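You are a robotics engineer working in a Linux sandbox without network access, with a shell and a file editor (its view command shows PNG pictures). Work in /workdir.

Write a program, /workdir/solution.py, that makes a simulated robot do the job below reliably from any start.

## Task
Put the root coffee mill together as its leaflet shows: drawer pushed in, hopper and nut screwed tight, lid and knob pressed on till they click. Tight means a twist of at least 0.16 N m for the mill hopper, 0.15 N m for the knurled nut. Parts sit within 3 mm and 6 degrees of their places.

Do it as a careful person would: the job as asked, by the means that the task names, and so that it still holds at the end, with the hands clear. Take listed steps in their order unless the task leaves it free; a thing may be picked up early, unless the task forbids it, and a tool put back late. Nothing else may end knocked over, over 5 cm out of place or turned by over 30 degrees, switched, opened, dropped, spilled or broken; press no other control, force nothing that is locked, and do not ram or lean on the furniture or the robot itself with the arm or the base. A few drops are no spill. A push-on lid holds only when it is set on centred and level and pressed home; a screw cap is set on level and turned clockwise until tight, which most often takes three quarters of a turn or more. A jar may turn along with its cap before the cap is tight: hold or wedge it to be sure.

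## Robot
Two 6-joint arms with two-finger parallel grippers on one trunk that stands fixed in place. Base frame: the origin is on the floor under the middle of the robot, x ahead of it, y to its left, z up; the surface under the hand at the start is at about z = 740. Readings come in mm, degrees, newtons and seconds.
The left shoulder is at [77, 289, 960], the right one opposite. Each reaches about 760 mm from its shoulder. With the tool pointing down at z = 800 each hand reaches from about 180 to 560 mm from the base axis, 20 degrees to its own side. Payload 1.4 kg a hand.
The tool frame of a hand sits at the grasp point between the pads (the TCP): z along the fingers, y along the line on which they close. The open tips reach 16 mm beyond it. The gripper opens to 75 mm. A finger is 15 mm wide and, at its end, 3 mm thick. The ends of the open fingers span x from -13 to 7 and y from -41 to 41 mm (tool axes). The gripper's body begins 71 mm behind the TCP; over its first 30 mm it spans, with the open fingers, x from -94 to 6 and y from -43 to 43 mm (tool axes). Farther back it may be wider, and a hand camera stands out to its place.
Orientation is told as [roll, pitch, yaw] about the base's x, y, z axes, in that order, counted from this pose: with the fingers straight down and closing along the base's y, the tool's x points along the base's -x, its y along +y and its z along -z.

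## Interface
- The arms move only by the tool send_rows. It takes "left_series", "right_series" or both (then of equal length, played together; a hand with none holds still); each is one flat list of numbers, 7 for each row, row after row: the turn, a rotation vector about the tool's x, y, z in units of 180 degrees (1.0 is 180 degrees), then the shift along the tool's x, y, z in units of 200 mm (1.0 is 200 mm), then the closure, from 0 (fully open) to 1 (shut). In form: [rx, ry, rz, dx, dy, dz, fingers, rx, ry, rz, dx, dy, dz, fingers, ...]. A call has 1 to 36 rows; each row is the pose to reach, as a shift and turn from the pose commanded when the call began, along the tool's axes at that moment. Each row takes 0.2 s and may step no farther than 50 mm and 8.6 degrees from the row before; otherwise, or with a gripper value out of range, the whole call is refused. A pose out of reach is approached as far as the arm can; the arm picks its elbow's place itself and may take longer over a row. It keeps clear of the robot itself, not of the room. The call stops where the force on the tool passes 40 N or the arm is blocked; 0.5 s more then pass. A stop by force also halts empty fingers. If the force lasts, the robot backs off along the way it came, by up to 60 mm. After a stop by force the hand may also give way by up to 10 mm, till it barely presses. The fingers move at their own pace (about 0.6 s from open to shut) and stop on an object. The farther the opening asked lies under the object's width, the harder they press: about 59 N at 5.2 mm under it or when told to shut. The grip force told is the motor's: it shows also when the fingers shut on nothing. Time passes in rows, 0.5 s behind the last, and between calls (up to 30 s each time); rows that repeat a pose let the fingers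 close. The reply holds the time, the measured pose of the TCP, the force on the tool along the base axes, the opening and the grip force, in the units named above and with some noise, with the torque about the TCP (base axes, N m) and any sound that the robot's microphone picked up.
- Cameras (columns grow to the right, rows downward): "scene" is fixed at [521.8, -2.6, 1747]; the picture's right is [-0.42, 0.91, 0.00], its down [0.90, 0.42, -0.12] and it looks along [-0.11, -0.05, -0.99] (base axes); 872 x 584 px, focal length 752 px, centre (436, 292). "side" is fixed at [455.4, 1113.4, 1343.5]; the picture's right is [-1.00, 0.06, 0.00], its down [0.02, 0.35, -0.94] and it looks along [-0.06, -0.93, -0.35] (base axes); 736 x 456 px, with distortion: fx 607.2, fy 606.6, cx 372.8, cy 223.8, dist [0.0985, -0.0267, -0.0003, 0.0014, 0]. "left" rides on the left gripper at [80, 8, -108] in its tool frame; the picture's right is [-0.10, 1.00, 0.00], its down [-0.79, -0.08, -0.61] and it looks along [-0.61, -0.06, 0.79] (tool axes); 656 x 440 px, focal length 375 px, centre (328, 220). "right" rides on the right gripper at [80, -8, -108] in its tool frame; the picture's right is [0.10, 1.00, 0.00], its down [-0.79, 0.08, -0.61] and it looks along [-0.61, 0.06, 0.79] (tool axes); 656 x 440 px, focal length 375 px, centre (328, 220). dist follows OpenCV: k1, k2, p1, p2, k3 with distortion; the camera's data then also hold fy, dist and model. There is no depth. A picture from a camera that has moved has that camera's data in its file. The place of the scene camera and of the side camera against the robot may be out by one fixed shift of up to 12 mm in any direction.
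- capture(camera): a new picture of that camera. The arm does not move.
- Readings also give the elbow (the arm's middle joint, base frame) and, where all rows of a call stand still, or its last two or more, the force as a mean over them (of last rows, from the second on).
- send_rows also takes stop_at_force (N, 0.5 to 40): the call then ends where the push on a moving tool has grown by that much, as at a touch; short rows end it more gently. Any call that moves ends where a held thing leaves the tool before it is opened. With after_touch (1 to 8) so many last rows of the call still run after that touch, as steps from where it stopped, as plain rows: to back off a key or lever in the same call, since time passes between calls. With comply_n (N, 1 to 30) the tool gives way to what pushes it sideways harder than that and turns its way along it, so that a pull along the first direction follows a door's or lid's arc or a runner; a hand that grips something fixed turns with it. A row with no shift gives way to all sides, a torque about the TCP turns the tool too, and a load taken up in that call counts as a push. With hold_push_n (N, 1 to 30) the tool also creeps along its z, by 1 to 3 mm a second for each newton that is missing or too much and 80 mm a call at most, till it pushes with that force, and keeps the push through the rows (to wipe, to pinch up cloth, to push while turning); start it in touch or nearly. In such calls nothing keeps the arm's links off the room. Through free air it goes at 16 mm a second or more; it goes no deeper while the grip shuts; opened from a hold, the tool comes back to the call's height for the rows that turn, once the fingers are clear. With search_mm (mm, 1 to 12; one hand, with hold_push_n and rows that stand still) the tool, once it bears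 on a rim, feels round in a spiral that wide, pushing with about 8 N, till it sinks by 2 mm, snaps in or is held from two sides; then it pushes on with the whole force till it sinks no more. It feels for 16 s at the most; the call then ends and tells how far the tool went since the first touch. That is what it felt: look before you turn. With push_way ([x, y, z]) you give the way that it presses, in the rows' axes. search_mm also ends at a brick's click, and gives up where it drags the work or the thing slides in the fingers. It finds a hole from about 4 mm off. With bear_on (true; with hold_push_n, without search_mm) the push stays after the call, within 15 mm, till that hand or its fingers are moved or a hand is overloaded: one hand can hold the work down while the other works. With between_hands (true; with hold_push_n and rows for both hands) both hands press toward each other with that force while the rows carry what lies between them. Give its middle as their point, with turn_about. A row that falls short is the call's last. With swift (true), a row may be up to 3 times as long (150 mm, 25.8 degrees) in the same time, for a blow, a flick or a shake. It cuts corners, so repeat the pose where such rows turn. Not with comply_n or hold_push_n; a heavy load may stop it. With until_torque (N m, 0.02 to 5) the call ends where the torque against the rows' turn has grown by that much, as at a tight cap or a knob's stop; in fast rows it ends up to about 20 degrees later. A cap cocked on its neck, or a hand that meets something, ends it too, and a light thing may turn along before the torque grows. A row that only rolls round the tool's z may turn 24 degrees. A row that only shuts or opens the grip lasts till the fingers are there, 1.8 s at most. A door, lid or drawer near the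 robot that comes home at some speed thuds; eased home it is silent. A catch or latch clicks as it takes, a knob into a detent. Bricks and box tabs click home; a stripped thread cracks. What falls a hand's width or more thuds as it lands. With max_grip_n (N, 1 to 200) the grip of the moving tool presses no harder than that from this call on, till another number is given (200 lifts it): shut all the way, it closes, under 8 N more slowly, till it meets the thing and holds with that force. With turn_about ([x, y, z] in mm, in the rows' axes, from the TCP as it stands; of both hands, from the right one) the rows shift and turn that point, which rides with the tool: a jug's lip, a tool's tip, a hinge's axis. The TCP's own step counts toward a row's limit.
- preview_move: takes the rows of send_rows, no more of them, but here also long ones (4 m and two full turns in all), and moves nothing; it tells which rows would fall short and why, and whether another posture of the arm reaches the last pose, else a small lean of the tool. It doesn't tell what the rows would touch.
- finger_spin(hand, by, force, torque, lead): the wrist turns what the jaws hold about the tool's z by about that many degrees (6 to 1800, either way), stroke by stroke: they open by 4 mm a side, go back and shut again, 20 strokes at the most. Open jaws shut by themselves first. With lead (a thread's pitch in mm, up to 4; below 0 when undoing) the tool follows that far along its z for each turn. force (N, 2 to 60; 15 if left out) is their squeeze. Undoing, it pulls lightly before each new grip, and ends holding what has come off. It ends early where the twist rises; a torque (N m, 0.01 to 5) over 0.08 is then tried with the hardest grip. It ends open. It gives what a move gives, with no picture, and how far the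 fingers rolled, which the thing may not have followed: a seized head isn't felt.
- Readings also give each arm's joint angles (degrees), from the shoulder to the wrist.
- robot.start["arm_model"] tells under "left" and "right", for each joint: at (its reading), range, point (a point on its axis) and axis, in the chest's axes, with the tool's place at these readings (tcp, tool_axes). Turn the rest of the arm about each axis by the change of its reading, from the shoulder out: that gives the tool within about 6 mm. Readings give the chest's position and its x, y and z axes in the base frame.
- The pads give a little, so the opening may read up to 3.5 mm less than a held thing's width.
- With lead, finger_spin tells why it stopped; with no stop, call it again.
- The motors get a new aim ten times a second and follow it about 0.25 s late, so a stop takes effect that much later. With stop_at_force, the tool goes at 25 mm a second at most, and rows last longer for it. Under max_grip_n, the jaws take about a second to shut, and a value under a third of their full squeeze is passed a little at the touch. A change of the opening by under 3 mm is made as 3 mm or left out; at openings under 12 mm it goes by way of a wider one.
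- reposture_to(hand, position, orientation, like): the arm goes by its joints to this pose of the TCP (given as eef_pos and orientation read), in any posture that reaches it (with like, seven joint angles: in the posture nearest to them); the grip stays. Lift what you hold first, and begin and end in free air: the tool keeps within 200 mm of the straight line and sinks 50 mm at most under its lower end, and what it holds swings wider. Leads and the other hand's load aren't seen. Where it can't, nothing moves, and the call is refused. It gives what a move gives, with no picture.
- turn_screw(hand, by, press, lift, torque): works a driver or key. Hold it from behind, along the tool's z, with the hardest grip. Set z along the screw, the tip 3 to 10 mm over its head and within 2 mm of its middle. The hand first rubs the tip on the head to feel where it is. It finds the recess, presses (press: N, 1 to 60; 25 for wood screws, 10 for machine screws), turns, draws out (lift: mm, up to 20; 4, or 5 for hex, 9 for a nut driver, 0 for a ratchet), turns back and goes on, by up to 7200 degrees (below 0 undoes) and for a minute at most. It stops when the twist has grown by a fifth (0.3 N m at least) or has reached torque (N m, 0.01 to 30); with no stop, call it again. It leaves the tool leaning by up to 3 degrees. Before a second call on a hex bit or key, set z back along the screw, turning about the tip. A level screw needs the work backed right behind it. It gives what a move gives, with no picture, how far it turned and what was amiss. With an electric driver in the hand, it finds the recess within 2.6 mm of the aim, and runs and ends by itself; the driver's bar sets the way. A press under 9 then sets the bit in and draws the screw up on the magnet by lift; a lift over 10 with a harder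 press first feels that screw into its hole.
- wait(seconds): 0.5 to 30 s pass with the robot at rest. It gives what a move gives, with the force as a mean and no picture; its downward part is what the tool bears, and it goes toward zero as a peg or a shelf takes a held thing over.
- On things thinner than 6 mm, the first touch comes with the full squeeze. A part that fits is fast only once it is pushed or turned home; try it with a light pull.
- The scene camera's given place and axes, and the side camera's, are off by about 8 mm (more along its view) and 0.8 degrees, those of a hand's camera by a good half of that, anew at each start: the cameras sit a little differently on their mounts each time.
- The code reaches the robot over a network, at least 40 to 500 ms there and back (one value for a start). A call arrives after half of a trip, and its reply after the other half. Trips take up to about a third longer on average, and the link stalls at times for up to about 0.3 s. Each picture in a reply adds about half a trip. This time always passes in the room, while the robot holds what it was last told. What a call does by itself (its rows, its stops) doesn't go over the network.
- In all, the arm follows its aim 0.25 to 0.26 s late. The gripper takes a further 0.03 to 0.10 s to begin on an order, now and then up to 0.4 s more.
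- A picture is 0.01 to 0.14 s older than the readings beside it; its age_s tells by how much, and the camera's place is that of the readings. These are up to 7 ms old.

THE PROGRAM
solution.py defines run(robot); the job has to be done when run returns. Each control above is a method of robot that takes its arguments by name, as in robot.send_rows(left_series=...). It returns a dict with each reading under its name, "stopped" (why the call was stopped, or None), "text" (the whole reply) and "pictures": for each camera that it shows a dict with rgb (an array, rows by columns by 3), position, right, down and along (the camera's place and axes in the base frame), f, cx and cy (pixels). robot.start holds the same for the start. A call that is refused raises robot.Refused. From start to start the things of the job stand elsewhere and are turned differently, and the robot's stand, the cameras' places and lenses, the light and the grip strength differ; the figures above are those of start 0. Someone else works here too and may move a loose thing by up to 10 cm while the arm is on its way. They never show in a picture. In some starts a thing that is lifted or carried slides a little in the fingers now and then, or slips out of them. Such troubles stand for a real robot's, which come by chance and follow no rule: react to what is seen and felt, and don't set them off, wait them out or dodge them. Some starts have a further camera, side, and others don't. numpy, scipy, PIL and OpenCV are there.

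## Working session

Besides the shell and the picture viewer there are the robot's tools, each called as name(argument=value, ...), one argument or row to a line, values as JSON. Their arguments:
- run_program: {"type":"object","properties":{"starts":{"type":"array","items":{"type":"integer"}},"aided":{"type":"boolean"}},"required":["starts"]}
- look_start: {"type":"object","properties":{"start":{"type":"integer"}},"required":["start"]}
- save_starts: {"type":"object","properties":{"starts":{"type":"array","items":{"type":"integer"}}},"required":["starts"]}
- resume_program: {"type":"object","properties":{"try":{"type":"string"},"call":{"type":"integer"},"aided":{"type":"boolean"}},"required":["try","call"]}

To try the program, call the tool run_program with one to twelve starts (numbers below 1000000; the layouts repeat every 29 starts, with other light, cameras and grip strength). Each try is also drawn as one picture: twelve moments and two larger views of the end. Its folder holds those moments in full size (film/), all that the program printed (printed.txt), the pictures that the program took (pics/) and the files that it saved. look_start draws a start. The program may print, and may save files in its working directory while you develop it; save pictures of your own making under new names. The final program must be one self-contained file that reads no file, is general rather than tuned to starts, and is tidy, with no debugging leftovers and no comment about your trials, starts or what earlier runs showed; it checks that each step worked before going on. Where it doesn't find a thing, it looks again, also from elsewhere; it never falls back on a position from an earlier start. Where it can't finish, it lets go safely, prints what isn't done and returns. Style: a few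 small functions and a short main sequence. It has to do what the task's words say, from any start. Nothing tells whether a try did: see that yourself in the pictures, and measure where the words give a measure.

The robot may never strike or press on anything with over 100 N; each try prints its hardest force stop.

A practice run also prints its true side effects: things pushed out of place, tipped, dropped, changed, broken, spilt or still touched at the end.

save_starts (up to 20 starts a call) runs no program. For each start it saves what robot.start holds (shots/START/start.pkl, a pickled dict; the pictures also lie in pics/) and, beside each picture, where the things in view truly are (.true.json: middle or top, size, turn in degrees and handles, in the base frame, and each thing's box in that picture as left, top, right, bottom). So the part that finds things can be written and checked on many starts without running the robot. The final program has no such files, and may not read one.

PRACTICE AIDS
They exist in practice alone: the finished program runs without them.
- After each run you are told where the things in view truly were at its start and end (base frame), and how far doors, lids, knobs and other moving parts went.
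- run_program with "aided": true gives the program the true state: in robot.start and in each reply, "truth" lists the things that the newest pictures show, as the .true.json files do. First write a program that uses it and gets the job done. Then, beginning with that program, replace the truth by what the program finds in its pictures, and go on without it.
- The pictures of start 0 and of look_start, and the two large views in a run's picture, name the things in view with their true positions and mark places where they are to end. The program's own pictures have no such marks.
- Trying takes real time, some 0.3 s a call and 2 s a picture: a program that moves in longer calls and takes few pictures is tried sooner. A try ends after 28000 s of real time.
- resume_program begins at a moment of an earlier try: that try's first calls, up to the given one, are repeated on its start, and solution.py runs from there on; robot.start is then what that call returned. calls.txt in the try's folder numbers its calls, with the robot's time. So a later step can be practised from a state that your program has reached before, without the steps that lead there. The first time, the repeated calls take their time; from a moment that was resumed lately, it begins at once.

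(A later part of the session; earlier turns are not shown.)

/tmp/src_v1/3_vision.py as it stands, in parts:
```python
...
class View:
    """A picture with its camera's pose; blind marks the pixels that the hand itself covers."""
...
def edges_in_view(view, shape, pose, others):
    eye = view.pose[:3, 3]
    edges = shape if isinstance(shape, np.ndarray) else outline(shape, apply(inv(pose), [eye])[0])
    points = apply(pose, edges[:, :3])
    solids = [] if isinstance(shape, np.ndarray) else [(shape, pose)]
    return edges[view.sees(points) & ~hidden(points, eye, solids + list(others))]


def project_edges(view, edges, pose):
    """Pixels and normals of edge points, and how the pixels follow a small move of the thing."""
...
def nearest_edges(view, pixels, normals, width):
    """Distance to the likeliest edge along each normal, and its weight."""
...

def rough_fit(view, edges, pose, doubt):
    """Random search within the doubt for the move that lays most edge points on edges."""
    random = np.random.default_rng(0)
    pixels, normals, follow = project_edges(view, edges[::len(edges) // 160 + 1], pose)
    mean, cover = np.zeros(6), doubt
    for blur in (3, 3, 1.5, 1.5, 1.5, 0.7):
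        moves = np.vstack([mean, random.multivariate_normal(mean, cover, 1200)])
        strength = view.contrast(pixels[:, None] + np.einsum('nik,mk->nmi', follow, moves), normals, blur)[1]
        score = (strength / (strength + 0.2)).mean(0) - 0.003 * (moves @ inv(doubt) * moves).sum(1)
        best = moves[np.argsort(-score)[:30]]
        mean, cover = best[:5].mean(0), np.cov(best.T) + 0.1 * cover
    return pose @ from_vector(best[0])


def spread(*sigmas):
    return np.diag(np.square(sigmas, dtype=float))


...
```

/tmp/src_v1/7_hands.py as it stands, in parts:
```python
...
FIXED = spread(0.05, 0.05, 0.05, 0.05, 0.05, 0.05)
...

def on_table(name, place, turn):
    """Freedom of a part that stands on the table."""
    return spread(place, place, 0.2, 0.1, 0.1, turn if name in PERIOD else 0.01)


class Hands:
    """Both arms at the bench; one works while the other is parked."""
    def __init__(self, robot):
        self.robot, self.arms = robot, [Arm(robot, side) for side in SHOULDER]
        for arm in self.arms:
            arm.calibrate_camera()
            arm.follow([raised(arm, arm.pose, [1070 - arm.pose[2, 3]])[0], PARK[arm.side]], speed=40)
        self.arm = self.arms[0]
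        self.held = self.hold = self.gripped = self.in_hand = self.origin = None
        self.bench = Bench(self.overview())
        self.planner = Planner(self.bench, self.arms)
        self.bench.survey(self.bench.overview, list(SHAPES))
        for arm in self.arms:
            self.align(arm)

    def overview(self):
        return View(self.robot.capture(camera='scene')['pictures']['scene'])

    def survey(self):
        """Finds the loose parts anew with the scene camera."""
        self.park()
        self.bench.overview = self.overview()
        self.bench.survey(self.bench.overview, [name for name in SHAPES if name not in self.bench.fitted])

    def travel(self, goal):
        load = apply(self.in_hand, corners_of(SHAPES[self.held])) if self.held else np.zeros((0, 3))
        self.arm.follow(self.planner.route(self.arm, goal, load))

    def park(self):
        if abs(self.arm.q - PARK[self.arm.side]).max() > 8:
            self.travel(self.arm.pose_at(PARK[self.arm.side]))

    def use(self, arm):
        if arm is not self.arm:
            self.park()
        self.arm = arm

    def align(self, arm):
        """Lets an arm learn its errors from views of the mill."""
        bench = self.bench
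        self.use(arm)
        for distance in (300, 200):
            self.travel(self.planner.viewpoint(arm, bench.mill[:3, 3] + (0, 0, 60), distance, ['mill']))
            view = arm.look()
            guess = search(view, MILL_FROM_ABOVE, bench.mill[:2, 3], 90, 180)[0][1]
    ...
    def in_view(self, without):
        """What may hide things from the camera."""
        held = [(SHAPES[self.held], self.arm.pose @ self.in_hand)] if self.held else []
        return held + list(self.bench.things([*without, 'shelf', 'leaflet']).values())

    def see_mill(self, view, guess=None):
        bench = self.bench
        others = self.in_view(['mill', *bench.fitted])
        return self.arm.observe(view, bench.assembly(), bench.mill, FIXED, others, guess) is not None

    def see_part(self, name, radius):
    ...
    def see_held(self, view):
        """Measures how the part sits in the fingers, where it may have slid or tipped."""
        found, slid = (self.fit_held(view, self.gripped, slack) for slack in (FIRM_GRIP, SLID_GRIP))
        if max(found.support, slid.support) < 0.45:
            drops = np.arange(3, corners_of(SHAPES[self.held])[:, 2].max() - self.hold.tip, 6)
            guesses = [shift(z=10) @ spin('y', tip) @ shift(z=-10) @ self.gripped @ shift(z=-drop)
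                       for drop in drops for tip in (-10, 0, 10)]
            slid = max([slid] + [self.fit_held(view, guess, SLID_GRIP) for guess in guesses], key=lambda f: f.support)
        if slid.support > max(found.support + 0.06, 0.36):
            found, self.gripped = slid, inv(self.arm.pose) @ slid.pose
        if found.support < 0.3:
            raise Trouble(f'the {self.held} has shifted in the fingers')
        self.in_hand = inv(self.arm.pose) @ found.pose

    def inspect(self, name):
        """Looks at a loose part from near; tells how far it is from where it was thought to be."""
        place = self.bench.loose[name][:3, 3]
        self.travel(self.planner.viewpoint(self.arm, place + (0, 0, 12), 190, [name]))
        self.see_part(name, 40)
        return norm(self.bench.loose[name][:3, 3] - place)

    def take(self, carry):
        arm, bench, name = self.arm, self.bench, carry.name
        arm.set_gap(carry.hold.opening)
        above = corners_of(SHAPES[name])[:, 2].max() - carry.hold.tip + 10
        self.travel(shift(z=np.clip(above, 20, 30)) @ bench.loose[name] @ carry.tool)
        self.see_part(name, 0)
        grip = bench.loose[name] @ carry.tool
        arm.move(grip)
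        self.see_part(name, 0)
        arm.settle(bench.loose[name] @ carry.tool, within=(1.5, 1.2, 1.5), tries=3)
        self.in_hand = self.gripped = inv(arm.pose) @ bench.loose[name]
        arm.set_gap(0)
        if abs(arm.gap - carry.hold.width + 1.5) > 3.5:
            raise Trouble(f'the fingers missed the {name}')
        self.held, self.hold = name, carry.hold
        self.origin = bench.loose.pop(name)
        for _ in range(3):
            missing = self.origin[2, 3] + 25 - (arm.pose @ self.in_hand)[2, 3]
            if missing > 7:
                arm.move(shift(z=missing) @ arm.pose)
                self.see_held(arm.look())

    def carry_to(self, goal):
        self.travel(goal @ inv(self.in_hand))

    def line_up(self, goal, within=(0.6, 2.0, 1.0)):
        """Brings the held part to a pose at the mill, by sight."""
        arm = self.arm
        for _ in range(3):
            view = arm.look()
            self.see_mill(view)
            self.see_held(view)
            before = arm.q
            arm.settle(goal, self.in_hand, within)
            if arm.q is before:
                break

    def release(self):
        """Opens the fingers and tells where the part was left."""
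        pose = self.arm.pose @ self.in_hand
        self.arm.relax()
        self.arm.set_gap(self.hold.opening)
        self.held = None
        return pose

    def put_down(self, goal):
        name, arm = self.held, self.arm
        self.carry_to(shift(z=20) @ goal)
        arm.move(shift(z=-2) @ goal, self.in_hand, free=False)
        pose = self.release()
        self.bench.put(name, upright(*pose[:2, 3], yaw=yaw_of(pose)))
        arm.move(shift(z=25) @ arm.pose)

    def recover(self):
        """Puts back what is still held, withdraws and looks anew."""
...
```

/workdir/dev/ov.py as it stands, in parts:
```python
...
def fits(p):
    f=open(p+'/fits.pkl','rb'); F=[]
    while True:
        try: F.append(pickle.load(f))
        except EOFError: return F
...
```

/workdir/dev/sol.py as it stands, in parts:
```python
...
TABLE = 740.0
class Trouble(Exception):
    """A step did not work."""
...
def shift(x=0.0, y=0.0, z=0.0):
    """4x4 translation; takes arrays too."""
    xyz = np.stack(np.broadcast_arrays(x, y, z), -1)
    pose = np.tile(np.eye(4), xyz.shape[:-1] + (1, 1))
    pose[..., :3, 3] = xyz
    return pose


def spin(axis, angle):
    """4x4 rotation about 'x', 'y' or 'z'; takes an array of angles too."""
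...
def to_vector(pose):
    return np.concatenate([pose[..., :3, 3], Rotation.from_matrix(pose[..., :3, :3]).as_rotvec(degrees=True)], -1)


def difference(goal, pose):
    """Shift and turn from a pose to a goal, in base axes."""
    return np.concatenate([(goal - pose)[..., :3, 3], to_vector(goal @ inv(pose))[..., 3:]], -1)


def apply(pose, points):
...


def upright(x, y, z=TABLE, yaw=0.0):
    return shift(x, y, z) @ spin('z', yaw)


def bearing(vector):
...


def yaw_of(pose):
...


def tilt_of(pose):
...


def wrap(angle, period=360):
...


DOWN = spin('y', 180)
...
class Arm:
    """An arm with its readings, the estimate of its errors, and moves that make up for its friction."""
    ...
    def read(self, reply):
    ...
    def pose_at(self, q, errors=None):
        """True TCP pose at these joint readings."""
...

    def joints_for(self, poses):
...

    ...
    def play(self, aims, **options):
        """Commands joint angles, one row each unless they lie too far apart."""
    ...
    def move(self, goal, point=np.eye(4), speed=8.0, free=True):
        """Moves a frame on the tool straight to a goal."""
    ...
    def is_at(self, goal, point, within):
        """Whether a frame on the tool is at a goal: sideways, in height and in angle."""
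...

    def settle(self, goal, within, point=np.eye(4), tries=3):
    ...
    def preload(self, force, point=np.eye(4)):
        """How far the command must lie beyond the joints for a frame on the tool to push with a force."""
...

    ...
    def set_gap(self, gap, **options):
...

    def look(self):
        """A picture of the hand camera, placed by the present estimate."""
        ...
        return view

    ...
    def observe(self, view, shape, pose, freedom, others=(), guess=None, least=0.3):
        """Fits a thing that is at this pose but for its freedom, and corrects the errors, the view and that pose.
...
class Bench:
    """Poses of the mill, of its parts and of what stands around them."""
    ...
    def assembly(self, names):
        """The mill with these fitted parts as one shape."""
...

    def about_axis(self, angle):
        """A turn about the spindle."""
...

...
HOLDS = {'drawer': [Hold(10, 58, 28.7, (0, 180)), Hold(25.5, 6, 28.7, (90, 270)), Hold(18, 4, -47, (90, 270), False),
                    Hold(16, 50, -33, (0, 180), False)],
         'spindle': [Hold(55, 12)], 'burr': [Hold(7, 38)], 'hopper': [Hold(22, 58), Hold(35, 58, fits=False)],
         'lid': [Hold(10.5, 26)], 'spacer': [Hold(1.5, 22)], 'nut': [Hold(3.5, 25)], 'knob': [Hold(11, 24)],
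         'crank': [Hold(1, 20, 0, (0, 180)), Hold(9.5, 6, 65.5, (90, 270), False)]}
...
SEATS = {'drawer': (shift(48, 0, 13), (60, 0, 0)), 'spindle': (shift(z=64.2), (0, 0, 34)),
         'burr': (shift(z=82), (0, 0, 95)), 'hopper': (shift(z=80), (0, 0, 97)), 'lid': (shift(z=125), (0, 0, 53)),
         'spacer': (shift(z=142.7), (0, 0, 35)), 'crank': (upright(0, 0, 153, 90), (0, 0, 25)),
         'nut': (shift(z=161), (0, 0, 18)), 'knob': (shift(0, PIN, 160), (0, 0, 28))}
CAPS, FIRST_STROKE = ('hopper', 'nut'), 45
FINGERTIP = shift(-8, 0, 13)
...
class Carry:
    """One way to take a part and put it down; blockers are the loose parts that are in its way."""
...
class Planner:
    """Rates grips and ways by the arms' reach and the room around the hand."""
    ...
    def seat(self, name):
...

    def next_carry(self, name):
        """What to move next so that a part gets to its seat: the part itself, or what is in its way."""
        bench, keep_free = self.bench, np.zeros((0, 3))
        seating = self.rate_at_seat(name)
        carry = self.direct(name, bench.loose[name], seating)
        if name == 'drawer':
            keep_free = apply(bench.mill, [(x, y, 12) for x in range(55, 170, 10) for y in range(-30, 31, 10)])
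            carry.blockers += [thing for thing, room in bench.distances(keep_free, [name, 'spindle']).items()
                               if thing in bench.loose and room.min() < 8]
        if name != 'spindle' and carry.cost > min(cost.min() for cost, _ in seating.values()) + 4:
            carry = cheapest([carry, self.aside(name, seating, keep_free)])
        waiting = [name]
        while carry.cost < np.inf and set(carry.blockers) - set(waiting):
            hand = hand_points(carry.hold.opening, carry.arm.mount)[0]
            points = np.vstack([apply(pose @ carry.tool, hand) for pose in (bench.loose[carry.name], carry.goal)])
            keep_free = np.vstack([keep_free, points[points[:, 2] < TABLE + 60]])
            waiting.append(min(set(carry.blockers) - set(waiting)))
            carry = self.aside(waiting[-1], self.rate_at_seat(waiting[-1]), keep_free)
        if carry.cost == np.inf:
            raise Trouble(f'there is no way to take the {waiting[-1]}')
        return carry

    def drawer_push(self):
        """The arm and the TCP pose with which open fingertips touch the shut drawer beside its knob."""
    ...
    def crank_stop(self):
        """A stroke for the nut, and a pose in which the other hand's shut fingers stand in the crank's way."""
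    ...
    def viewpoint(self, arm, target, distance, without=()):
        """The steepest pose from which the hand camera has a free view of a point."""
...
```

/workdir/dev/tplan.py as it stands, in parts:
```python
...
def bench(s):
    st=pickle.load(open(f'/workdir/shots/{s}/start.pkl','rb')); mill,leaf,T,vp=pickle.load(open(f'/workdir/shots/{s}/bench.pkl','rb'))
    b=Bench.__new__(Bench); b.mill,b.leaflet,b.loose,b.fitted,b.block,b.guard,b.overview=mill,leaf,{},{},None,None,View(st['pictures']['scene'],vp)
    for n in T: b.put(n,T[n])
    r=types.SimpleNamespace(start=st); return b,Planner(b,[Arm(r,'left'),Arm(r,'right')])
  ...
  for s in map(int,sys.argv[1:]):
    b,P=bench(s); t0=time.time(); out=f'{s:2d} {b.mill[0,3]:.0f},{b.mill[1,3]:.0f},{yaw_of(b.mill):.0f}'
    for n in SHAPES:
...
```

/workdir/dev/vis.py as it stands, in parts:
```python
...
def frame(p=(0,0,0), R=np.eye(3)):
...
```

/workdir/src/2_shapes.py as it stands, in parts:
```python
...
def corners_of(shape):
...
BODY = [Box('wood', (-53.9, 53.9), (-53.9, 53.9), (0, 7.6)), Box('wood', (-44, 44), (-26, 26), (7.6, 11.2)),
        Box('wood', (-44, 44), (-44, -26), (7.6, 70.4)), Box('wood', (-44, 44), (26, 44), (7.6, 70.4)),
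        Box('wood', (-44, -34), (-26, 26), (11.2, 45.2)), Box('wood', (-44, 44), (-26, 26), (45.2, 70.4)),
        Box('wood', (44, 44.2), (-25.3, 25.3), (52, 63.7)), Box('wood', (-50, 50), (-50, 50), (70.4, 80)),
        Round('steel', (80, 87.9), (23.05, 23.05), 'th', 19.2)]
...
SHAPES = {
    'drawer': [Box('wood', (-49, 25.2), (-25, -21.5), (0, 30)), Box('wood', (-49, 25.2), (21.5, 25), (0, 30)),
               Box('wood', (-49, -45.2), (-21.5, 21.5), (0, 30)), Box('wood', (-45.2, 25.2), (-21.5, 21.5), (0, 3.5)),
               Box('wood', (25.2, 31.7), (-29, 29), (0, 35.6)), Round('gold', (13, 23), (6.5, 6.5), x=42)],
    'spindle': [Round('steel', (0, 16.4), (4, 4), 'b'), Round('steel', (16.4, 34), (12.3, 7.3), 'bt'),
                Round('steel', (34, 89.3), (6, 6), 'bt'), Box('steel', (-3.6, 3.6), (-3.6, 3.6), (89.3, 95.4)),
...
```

```bash
cd /workdir; sed -i "s/^    b,P=bench(s); t0/    if not __import__('os').path.exists(f'\/workdir\/shots\/{s}\/bench.pkl'): continue\n    b,P=bench(s); t0/" dev/tplan.py; (OMP_NUM_THREADS=1 python3 dev/tplan.py $(seq 4 14) > /tmp/p1.txt 2>&1 &) ; python3 - <<'E'
def sub(p,*pairs):
    s=open(p).read()
    for a,b in pairs:
        assert s.count(a)==1,(p,a,s.count(a)); s=s.replace(a,b)
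    open(p,'w').write(s)
sub('src/7_hands.py',
("self.held = self.hold = self.gripped = self.in_hand = self.origin = None","self.held = self.carry = self.gripped = self.in_hand = self.origin = None"),
("""        self.park()
        self.bench.overview = self.overview()""","""        self.withdraw()
        self.bench.overview = self.overview()"""),
("""    def use(self, arm):
        if arm is not self.arm:
            self.park()
        self.arm = arm
""","""    def use(self, arm):
        if arm is not self.arm and self.arm is not self.bench.guard:
            self.park()
        self.arm = arm

    def withdraw(self):
        \"\"\"Parks the working arm, then the one that stands guard.\"\"\"
        if self.bench.guard:
            self.use(self.bench.guard)
            self.bench.guard = None
        self.park()
"""),
("""    def see_mill(self, view, guess=None):
        bench = self.bench
        others = self.in_view(['mill', *bench.fitted])
        return self.arm.observe(view, bench.assembly(), bench.mill, FIXED, others, guess) is not None
""","""    def see_mill(self, view, guess=None, unsure=()):
        \"\"\"Corrects the arm's errors by the mill and those of its parts whose place is sure.\"\"\"
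        bench = self.bench
        sure = [name for name in bench.fitted if name not in (*unsure, 'crank', 'knob')]
        return self.arm.observe(view, bench.assembly(sure), bench.mill, FIXED, self.in_view(['mill', *sure]), guess) is not None

    def see_fitted(self, name, view=None):
        \"\"\"Measures a part on the mill and gives its pose in the mill's frame; None if it is not seen there.\"\"\"
        arm, bench = self.arm, self.bench
        if view is None:
            view = arm.look()
            self.see_mill(view, unsure=[name])
        shape, pose, others = SHAPES[name], bench.fitted[name], self.in_view([name])
        if name == 'crank':
            turned = [bench.about_axis(turn) @ pose @ spin('y', dip) for turn in range(0, 360, 4) for dip in (0, 7)]
            pose = max(turned, key=lambda option: confirmed(view, shape, option, others))
        pose = arm.observe(view, shape, pose, ON_MILL.get(name, spread(0.6, 0.6, 3, 1, 1, 0.01)), others)
        if pose is None:
            return None
        bench.fitted[name] = pose
        return inv(bench.mill) @ pose
"""),
("corners_of(SHAPES[self.held])[:, 2].max() - self.hold.tip, 6)","corners_of(SHAPES[self.held])[:, 2].max() - self.carry.hold.tip, 6)"),
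("arm.settle(bench.loose[name] @ carry.tool, within=(1.5, 1.2, 1.5), tries=3)","arm.settle(bench.loose[name] @ carry.tool, (1.5, 1.5, 1.5), tries=4)"),
("""        arm.set_gap(0)
        if abs(arm.gap - carry.hold.width + 1.5) > 3.5:
            raise Trouble(f'the fingers missed the {name}')
        self.held, self.hold = name, carry.hold
""","""        self.grip(name, carry.hold)
        self.held, self.carry = name, carry
"""),
("""    def take(self, carry):""","""    def grip(self, name, hold, force=200):
        self.arm.set_gap(0, max_grip_n=force)
        if abs(self.arm.gap - hold.width + 1.5) > 3.5:
            raise Trouble(f'the fingers missed the {name}')

    def take(self, carry):"""),
("""    def line_up(self, goal, within=(0.6, 2.0, 1.0)):
        \"\"\"Brings the held part to a pose at the mill, by sight.\"\"\"
        arm = self.arm
        for _ in range(3):
            view = arm.look()
            self.see_mill(view)
            self.see_held(view)
            before = arm.q
            arm.settle(goal, self.in_hand, within)
            if arm.q is before:
                break
""","""    def locate(self):
        \"\"\"Measures the held part against the mill and gives its pose in the mill's frame.\"\"\"
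        view = self.arm.look()
        self.see_mill(view)
        self.see_held(view)
        return inv(self.bench.mill) @ self.arm.pose @ self.in_hand

    def line_up(self, goal, within):
        \"\"\"Brings the held part to a pose at the mill, by sight.\"\"\"
        for _ in range(5):
            self.locate()
            if self.arm.is_at(goal, self.in_hand, within):
                break
            self.arm.move(goal, self.in_hand)
"""),
("self.arm.set_gap(self.hold.opening)\n","self.arm.set_gap(self.carry.hold.opening)\n"),
("\n\ndef on_table","ON_MILL = {'drawer': spread(4, 0.5, 0.5, 0.1, 0.1, 0.5), 'crank': spread(0.4, 0.4, 2, 1, 3, 3),\n           'spindle': spread(0.5, 0.5, 3, 1, 1, 3), 'knob': spread(1, 3, 3, 1, 1, 0.01)}\n\n\ndef on_table"),
)
sub('src/3_vision.py',("def rough_fit(","""def confirmed(view, shape, pose, others):
    \"\"\"How much more of a shape's outline lies on edges of the picture than by chance.\"\"\"
    edges = edges_in_view(view, shape, pose, others)
    if len(edges) < 12:
        return 0.0
    pixels, normals, _ = project_edges(view, edges, pose)
    return (nearest_edges(view, pixels, normals, 4)[1] - 0.15).sum()


def rough_fit("""))
E
cat > src/8_job.py <<'E'


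# ---------------------------------------------------------------- the steps of the job

UP = np.array([0, 0, 1.0])
# Heights over the table at which a part can catch on its way down, and last the one at which it rests.
LEDGES = {'spindle': (80, 64.2), 'burr': (88.5, 82), 'hopper': (93, 86), 'lid': (167.7, 159.6, 153.5, 127.5),
          'spacer': (167.7, 159.6, 153.5, 142.7), 'crank': (167.7, 159.6, 152.8), 'nut': (171, 167),
          'knob': (178.5, 166)}
# Where to try next when it has caught: along and across the line of sight, and turned.
SEEKING = [(0, 0, 0), (0, 0, 0), (1, 0, 5), (-1, 0, -5), (0, 1, 0), (0, -1, 0), (2, 0, 10), (-2, 0, -10),
           (1, 1, 5), (-1, -1, -5), (1, -1, 0), (-1, 1, 0)]
TWIST = {'hopper': 0.3, 'nut': 0.3}    # N m; about twice what counts as tight
SQUEEZE = {'hopper': 20, 'nut': 40}


def at_height(pose, height):
    return shift(z=TABLE + height - pose[2, 3]) @ pose


def fetch(hands, name):
    """Takes a part and brings it before its seat, having set aside what is in the way."""
    for _ in range(10):
        if hands.held:
            hands.carry_to(shift(*hands.bench.mill[:3, :3] @ SEATS[name][1]) @ hands.carry.goal)
            return
        carry = hands.planner.next_carry(name)
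        hands.use(carry.arm)
        if hands.inspect(carry.name) < 12:
            hands.take(carry)
            if carry.goal[2, 3] < TABLE + 5:
                hands.put_down(carry.goal)
    raise Trouble(f'the way for the {name} could not be cleared')


def lower(hands, name):
    """Lets the held part down onto its seat; where it catches, lifts it and tries a little aside."""
    arm, ledges, goal = hands.arm, np.array(LEDGES[name]), hands.carry.goal
    ledge, beyond = ledges[0], 0.0
    if (arm.pose @ hands.in_hand)[2, 3] - TABLE > ledge + 30:
        hands.line_up(at_height(goal, 176), (2, 4, 2))
        arm.move(at_height(goal, ledge + 9), hands.in_hand, speed=6)
    for along, across, turn in SEEKING:
        sight = goal[:3, 3] - (arm.pose @ arm.mount)[:3, 3]
        step, turn = (1.7, 0) if ledge == ledges[0] else (0.9, turn * (name == 'crank'))
        aside = apply(spin('z', bearing(sight)), [(step * along - beyond, step * across, 0)])[0]
        aim = shift(*aside) @ goal @ spin('z', turn)
        hands.line_up(at_height(aim, ledge + 6), (0.9, 3.5, 1.2))
        for depth in np.linspace(ledge, ledges[-1] - 5, int((ledge - ledges[-1]) / 22) + 2)[1:]:
            arm.move(at_height(aim, depth), hands.in_hand, speed=2.5, free=False)
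            height = hands.locate()[2, 3]
            if height > depth + 8:
                break
        ledge = ledges[abs(ledges - height).argmin()]
        if ledge == ledges[-1]:
            return
        if ledge == ledges[0]:
            beyond = np.clip(0.7 * (height - ledge) * norm(sight[:2]) / max(-sight[2], 50), -2.5, 2.5)
        arm.move(at_height(aim, ledge + 6), hands.in_hand, speed=4)
    raise Trouble(f'the {name} does not go on')


def leave(hands, name):
    """Lets a part go on the mill and lifts the hand off it."""
    if hands.held:
        hands.bench.fitted[name] = hands.release()
    hands.arm.move(shift(z=35) @ hands.arm.pose)


def check(hands, name, seat):
    """Looks whether a part sits on its seat, given in the mill's frame."""
    bench = hands.bench
    pose = hands.see_fitted(name)
    if pose is None or norm(pose[:3, 3] - seat[:3, 3]) > 2:
        middle = apply(bench.mill @ seat, corners_of(SHAPES[name])).max(0) * UP + (bench.mill @ seat)[:3, 3] * (1, 1, 0)
        hands.travel(hands.planner.viewpoint(hands.arm, middle, 160, [name]))
        pose = hands.see_fitted(name)
    if pose is None:
        del bench.fitted[name]
        raise Trouble(f'the {name} is not on the mill')
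    if norm(pose[:3, 3] - seat[:3, 3]) > 2.5 or tilt_of(pose) > (12 if name == 'crank' else 5):
        raise Trouble(f'the {name} is not home')
    if name not in ('crank', 'knob'):
        bench.fitted[name] = bench.mill @ seat @ spin('z', 90 * round(yaw_of(inv(seat) @ pose) / 90))


def reach(hands, name, tool, hold):
    """Brings the open hand around a part on the mill; tool is the TCP pose in the frame of its seat."""
    arm, bench = hands.arm, hands.bench
    arm.set_gap(hold.opening)
    for above in (25, 0):
        grip = upright(*bench.fitted[name][:3, 3], yaw_of(bench.mill)) @ tool
        if above:
            hands.travel(shift(z=above) @ grip)
        else:
            arm.move(grip)
        hands.see_fitted(name)
    arm.settle(upright(*bench.fitted[name][:3, 3], yaw_of(bench.mill)) @ tool, (2, 2.5, 2))


def bring(hands, name):
    """Has a part in hand on its seat: fetches it, or takes hold again where an earlier go left it."""
    bench, carry = hands.bench, hands.carry
    if name not in bench.fitted:
        fetch(hands, name)
        lower(hands, name)
        return
    hands.use(carry.arm)
    reach(hands, name, spin('z', yaw_of(inv(bench.mill) @ carry.goal)) @ carry.tool, carry.hold)
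    hands.grip(name, carry.hold)
    hands.held, hands.in_hand = name, inv(hands.arm.pose) @ upright(*bench.fitted.pop(name)[:3, 3], yaw_of(carry.goal))
    hands.gripped = hands.in_hand
    if hands.locate()[2, 3] > LEDGES[name][-1] + 2:
        lower(hands, name)


def set_on(hands, name):
    bring(hands, name)
    leave(hands, name)
    check(hands, name, shift(z=-2 * (name == 'burr')) @ SEATS[name][0])


def press_on(hands, name):
    """Sets a part on and presses it, harder and harder, till it clicks."""
    bring(hands, name)
    arm = hands.arm
    rest, place = arm.command, arm.pose @ hands.in_hand
    for force in range(4, 45, 4):
        arm.play(np.linspace(arm.command, rest + arm.preload(-force * UP, hands.in_hand), 5)[1:])
        gone = difference(arm.pose @ hands.in_hand, place)
        if arm.reply.get('heard') or arm.reply['stopped'] or norm(gone[:2]) > 12 or gone[2] < -20:
            break
    if not arm.reply['stopped']:
        arm.play(np.linspace(arm.command, rest, 8)[1:])
    hands.locate()
    leave(hands, name)
    check(hands, name, SEATS[name][0])


def slide_in(hands, name):
    """Slides the drawer in as far as the grip allows, then pushes it home with the fingertips."""
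    bench, out = hands.bench, hands.bench.mill[:3, 0]
    home = shift(19, 0, 11.2)
    if name not in bench.fitted:
        fetch(hands, name)
        goal = hands.carry.goal
        hands.line_up(shift(*51 * out) @ goal, (0.9, 1.2, 0.8))
        hands.arm.move(shift(*35 * out) @ goal, hands.in_hand, speed=3, free=False)
        if hands.locate()[0, 3] > SEATS[name][0][0, 3] + 42:
            raise Trouble('the drawer does not go in')
        hands.arm.move(shift(z=-1.5) @ goal, hands.in_hand, speed=5, free=False)
        hands.locate()
        leave(hands, name)
    arm, tool = hands.planner.drawer_push()
    hands.use(arm)
    arm.set_gap(30)
    hands.travel(shift(*(bench.fitted[name][:3, 3] - (bench.mill @ home)[:3, 3]) @ out * out + 16 * out) @ tool)
    hands.see_mill(arm.look(), unsure=[name])
    arm.move(shift(*-2 * out) @ tool, speed=4, free=False)
    rest = arm.command
    arm.play(np.linspace(rest, rest + arm.preload(-7 * out, FINGERTIP), 7)[1:])
    arm.play(np.linspace(arm.command, rest, 5)[1:])
    arm.move(shift(*30 * out) @ tool)
    bench.fitted[name] = bench.mill @ home
    hands.travel(hands.planner.viewpoint(arm, apply(bench.mill, [(52, 0, 35)])[0], 170, [name]))
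    check(hands, name, home)


def twist(hands, angle, torque):
    """Turns what the fingers hold about the spindle, bearing lightly down; tells whether the torque stopped it."""
    arm = hands.arm
    path = arm.joints_for(hands.bench.about_axis(np.linspace(0, angle, int(abs(angle) / 6) + 2)[1:]) @ arm.pose)
    bearing_down = np.outer(np.arange(len(path)) < len(path) - 1, arm.preload(-4 * UP))
    arm.play(path + arm.droop + bearing_down, until_torque=torque)
    return bool(arm.reply['stopped'])


def tighten(hands, name, stroke):
    """Screws a cap down stroke by stroke, till it stops twice running at its seat."""
    arm, hold, bench, stops = stroke.arm, HOLDS[name][0], hands.bench, 0
    hands.use(arm)
    reach(hands, name, stroke.tool, hold)
    for _ in range(int(3600 / stroke.angle)):
        hands.grip(name, hold, SQUEEZE[name])
        stops = stops + 1 if twist(hands, -stroke.angle, TWIST[name]) else 0
        arm.set_gap(hold.opening)
        height = bench.fitted[name][2, 3] - TABLE
        if stops >= 2 and height < SEATS[name][0][2, 3] + 1.8:
            return leave(hands, name)
        if stops >= 5:
            break
        grip = at_height(bench.mill, height) @ stroke.tool
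        arm.move(grip, speed=30)
        if hands.see_fitted(name) is None:
            raise Trouble(f'the {name} is not seen')
        arm.settle(grip, (2.5, 3, 3))
    raise Trouble(f'the {name} does not screw down')


def start_thread(hands, name):
    """Sets a cap on and gives it its first part of a turn."""
    if name not in hands.bench.fitted:
        bring(hands, name)
        twist(hands, -FIRST_STROKE, TWIST[name])
        leave(hands, name)


def screw_hopper(hands, name):
    start_thread(hands, name)
    tighten(hands, name, hands.planner.stroke(name))
    check(hands, name, SEATS[name][0])


def crank_direction(hands):
    """How far the crank is turned from the leaflet's direction."""
    pose = hands.see_fitted('crank')
    if pose is None:
        hands.travel(hands.planner.viewpoint(hands.arm, hands.bench.mill[:3, 3] + 157 * UP, 200, ['crank', 'nut']))
        pose = hands.see_fitted('crank')
    if pose is None:
        raise Trouble('the crank is not seen')
    return wrap(yaw_of(pose) - yaw_of(SEATS['crank'][0]))


def screw_nut(hands, name):
    """The spindle turns along with the nut, so the other hand stops the crank meanwhile."""
    start_thread(hands, name)
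    crank_direction(hands)
    stroke, stop = hands.planner.crank_stop()
    guard = next(arm for arm in hands.arms if arm is not stroke.arm)
    hands.use(guard)
    guard.set_gap(0)
    hands.travel(shift(z=30) @ stop)
    hands.see_mill(guard.look(), unsure=[name])
    guard.move(stop)
    hands.see_mill(guard.look(), unsure=[name])
    guard.settle(stop, (3, 3, 3))
    hands.bench.guard = guard
    tighten(hands, name, stroke)
    check(hands, name, SEATS[name][0])
    hands.withdraw()
    guard.set_gap(40)


def aim_crank(hands, name):
    """Turns the crank by the tight nut to where the leaflet shows it."""
    stroke, hold = hands.planner.stroke('nut'), HOLDS['nut'][0]
    hands.use(stroke.arm)
    hands.travel(hands.planner.viewpoint(hands.arm, hands.bench.mill[:3, 3] + 157 * UP, 200, ['crank', 'nut']))
    for _ in range(7):
        angle = np.clip(-crank_direction(hands), -stroke.angle, stroke.angle)
        if abs(angle) < 2:
            return
        reach(hands, 'nut', spin('z', -(stroke.angle + angle) / 2) @ stroke.tool, hold)
        hands.grip('nut', hold, SQUEEZE['nut'])
        twist(hands, angle, TWIST['nut'])
        hands.arm.set_gap(hold.opening)
        leave(hands, 'nut')
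    raise Trouble('the crank does not turn to its place')


STEPS = [(slide_in, 'drawer'), (set_on, 'spindle'), (set_on, 'burr'), (screw_hopper, 'hopper'), (press_on, 'lid'),
         (set_on, 'spacer'), (set_on, 'crank'), (screw_nut, 'nut'), (aim_crank, 'crank'), (press_on, 'knob')]


def attempt(hands, step, name):
    """Does a step; after a trouble it recovers and tries again."""
    for count in range(5):
        try:
            if count:
                hands.recover()
            return step(hands, name)
        except Trouble as trouble:
            print(f'{name}: {trouble}')
    raise Trouble(f'the {name} could not be fitted')


def run(robot):
    hands = Hands(robot)
    try:
        for step, name in STEPS:
            attempt(hands, step, name)
    except Trouble as trouble:
        print('Not done:', trouble)
    hands.withdraw()
E
cat > dev/log.py <<'E'


import pickle as _pk, time as _time, os as _os, sys as _sys
np.set_printoptions(precision=1, suppress=True, linewidth=170)
_DBG = open('dbg.txt', 'w'); _ROBOT = []; _H = []
def dbg(*a):
    print(f'[{_ROBOT[0].n}]', *a, file=_DBG, flush=True)
class _Log:
    def __init__(s, robot):
        s._r = robot; s.start = robot.start; s.Refused = robot.Refused; s.n = 0; s.t = 0; s.wall = {}; s.t0 = _time.time()
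        s._f = open('log.pkl', 'wb'); s._put('start', {}, robot.start); _ROBOT.append(s)
    def _put(s, name, kw, out):
        o = dict(out); s.last = out
        o['pictures'] = {c: {k: (v if k != 'rgb' else cv2.imencode('.png', np.ascontiguousarray(v[..., ::-1]))[1].tobytes()) for k, v in p.items()} for c, p in out.get('pictures', {}).items()}
        _pk.dump((name, kw, o), s._f); s._f.flush()
    def __getattr__(s, name):
        fn = getattr(s._r, name)
        def call(**kw):
            t0 = _time.time(); out = fn(**kw); s.wall[name] = s.wall.get(name, 0) + _time.time() - t0; s.n += 1; s._put(name, kw, out); s.t = out.get('t', s.t)
            extra = {k: str(v)[:110] for k, v in out.items() if k not in ('text', 't', 'pictures', 'truth') and not k.startswith(('left', 'right', 'chest', 'stopped in')) and v is not None}
            if name != 'capture' and extra: dbg('EVENT', extra)
            return out
        return call
_QUIET = []; _fit = fit; _FITS = open('fits.pkl', 'wb')
def fit(view, shape, guess, doubt, others=()):
    f = _fit(view, shape, guess, doubt, others)
    if _QUIET: _QUIET.append((view, shape, guess, doubt, others, f)); return f
    return _note(view, shape, guess, doubt, others, f)
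def _note(view, shape, guess, doubt, others, f):
    name = next((n for n, s in SHAPES.items() if s is shape), 'fingers' if isinstance(shape, np.ndarray) else 'mill' if shape[0] is BODY[0] else 'other')
    px = [view.pixels(apply(p, e[:, :3])) if len(e) else np.zeros((0, 2)) for p in (guess, f.pose) for e in [edges_in_view(view, shape, p, others)]]
    _pk.dump(dict(n=_ROBOT[0].n, name=name, px=px, support=f.support, count=f.count, view=view.pose, guess=guess, pose=f.pose, doubt=doubt, certainty=f.certainty, others=[([(type(s).__name__, vars(s)) for s in sh if not isinstance(s, Placed)], p) for sh, p in others], placed=[(next(n for n in SHAPES if SHAPES[n] is s.shape), s.pose) for s in shape if isinstance(s, Placed)]), _FITS); _FITS.flush()
    if not _QUIET: dbg(f'  fit {name} s={f.support:.2f} n={f.count} d={difference(f.pose, guess)}')
    return f
_held = Hands.see_held
def _sh(self, view):
    _QUIET.append(0); before = self.gripped
    try: return _held(self, view)
    finally:
        Q = _QUIET[1:]; _QUIET.clear()
        slid = max(Q[1:] or Q, key=lambda q: q[-1].support)
        _note(*(Q[0] if self.gripped is before else slid))
        if self.gripped is not before or slid[-1].support > Q[0][-1].support + 0.03: dbg('  SLID' if self.gripped is not before else '  (wide)', f'{Q[0][-1].support:.2f} {slid[-1].support:.2f}', difference(slid[-1].pose, Q[0][2]))
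Hands.see_held = _sh
def _short(p): return 'None' if p is None else f'{p[:3,3]} {to_vector(inv(spin("z",yaw_of(p)))@p)[3:5]} yaw {yaw_of(p):.1f}'
def _wrap(owner, name, before=None, after=None):
    fn = owner[name] if isinstance(owner, dict) else getattr(owner, name)
    def traced(*a, **k):
        if before: before(*a, **k)
        r = fn(*a, **k)
        if after: after(r, *a, **k)
        return r
    traced.__name__ = name
    owner.__setitem__(name, traced) if isinstance(owner, dict) else setattr(owner, name, traced)
def _say(n): return lambda *a, **k: dbg(f't={_ROBOT[0].t:.0f}', n, *[x for x in a if isinstance(x, (str, int, float))])
for _n in ('take', 'put_down', 'survey', 'recover'): _wrap(Hands, _n, _say(_n))
for _n in ('lower', 'leave', 'check', 'reach'): _wrap(globals(), _n, _say(_n))
_lag = lambda a: a.command - a.droop - a.q
_wrap(Hands, 'locate', after=lambda p, h: dbg('   AT', _short(p), 'gap', h.arm.gap, 'lag', _lag(h.arm)))
_wrap(Hands, 'see_fitted', after=lambda p, h, name, *a, **k: dbg('   SEEN', name, _short(p)))
_wrap(Planner, 'next_carry', after=lambda c, *a: dbg('CARRY', c.name, c.arm.side, c.lean, c.heading, round(c.cost, 1), HOLDS[c.name].index(c.hold), c.goal[:3, 3]))
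_wrap(globals(), 'tighten', lambda h, n, s: dbg(f't={_ROBOT[0].t:.0f} tighten', s.arm.side, round(tilt_of(s.tool @ DOWN)), s.angle, round(s.cost, 1)))
def _tw(r, h, *a):
    a, g = h.arm, h.bench.guard
    if g: g.read(a.reply)
    dbg('   TWIST', r, 'T', 100 * np.array(a.reply[a.side + '_ft_torque']), 'F', a.force, 'lag', _lag(a), 'gap', a.gap, *(('guard', _lag(g)) if g else ()))
_wrap(globals(), 'twist', after=_tw)
_follow = Arm.follow
def _f(self, path, *a, **k):
    q0 = self.q; _follow(self, path, *a, **k)
    dbg('  follow', self.side[0], int(abs(path[-1] - q0).max()), 'miss', spin('z', -self.q[0])[:3, :3] @ difference(self.pose, self.pose_at(path[-1]))[:3], '' if k.get('free', a[1] if len(a) > 1 else True) else 'contact')
Arm.follow = _f
def _pl(r, arm, *a, **k):
    if _sys._getframe(2).f_code.co_name == 'press_on': dbg('   PRESS', _short(inv(_H[0].bench.mill) @ arm.pose @ _H[0].in_hand), 'F', arm.force)
_wrap(Arm, 'play', after=_pl)
Trouble.__init__ = lambda s, *a: dbg('TROUBLE', *a)
_wrap(globals(), 'attempt', lambda h, step, name: (_H.append(h), save(h, f'{[s[0].__name__ + s[1] for s in STEPS].index(step.__name__ + name)}'), dbg(f't={_ROBOT[0].t:.0f} STEP', step.__name__, name)))
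_run = run
def run(robot):
    try: return _run(_Log(robot))
    finally: dbg(f't={_ROBOT[0].t:.0f} END cpu', round(_time.process_time()), 'wall', round(_time.time() - _ROBOT[0].t0))
def save(h, tag):
    b = dict(vars(h.bench)); ov = b.pop('overview'); b['guard'] = None; c = h.carry
    d = dict(arms=[{k: v for k, v in vars(a).items() if k not in ('robot', 'reply')} for a in h.arms], bench=b, ov=(ov.rgb.astype(np.uint8), ov.focal, ov.centre, ov.pose),
             hands={k: v for k, v in vars(h).items() if k not in ('robot', 'arms', 'arm', 'bench', 'planner', 'carry')}, arm=h.arms.index(h.arm), n=_ROBOT[0].n,
             carry=c and dict(vars(c), arm=h.arms.index(c.arm), hold=HOLDS[c.name].index(c.hold)))
    _pk.dump(d, open(f'ck_{tag}.pkl', 'wb'))
def load(robot, folder, tag):
    d = _pk.load(open(f'/workdir/runs/{folder}/ck_{tag}.pkl', 'rb')); h = Hands.__new__(Hands); vars(h).update(d['hands']); h.robot = robot; h.arms = []
    for s in d['arms']:
        a = Arm.__new__(Arm); vars(a).update(s); a.robot = robot; a.reply = robot.start; h.arms.append(a)
    h.bench = Bench.__new__(Bench); vars(h.bench).update(d['bench']); rgb, f, c, pose = d['ov']
    h.bench.overview = View(dict(rgb=rgb, f=f, cx=c[0] + .5, cy=c[1] + .5), pose); h.planner = Planner(h.bench, h.arms); h.arm = h.arms[d['arm']]
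    c = d['carry']; h.carry = c and Carry(**dict(c, arm=h.arms[c['arm']], hold=HOLDS[c['name']][c['hold']])); _H.append(h)
    return h
E
sleep 100; cat /tmp/p1.txt; python3 -m pyflakes --version
```

```text
 5 529,-145,135 | push l52 | hopper r23 120 c4.9 | nut r38 120 c5.6 | r30 105 c8.9 B84 at -33 | r30 105 c8.9 B84 at -30 12s
 6 493,-111,135 | push l52 | hopper r15 120 c4.7 | nut r30 120 c5.5 | r30 105 c8.3 B84 at -33 | r30 105 c8.2 B84 at -30 13s
 7 566,-113,135 | push r52 | hopper r38 120 c5.6 | nut r38 105 c6.0 | r60 90 c10.0 B84 at -33 | r60 90 c9.8 B84 at -30 11s
 8 529,-75,135 | push l52 | hopper r30 120 c5.2 | nut r38 105 c5.9 | r38 90 c9.5 B84 at -33 | r38 90 c9.3 B84 at -30 13s
 9 526,-76,135 | push l52 | hopper r30 120 c5.2 | nut r38 105 c5.9 | r38 90 c9.5 B84 at -33 | r38 90 c9.2 B84 at -30 12s
10 427,321,180 | there is no way to push the drawer | hopper l0 120 c4.0 | nut l8 120 c4.6 | l0 120 c6.7 B84 at 51 | l0 120 c6.8 B84 at 78 7s
11 428,369,180 | push l52 | hopper l0 120 c4.0 | nut l15 120 c4.6 | l0 120 c6.9 B84 at 51 | l0 120 c6.9 B84 at 78 6s
12 527,19,180 | push l45 | hopper l38 120 c5.4 | nut l45 120 c6.0 | r45 75 c10.5 B72 at -69 | l45 75 c10.4 B72 at 90 14s
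python3.13: No module named pyflakes
```

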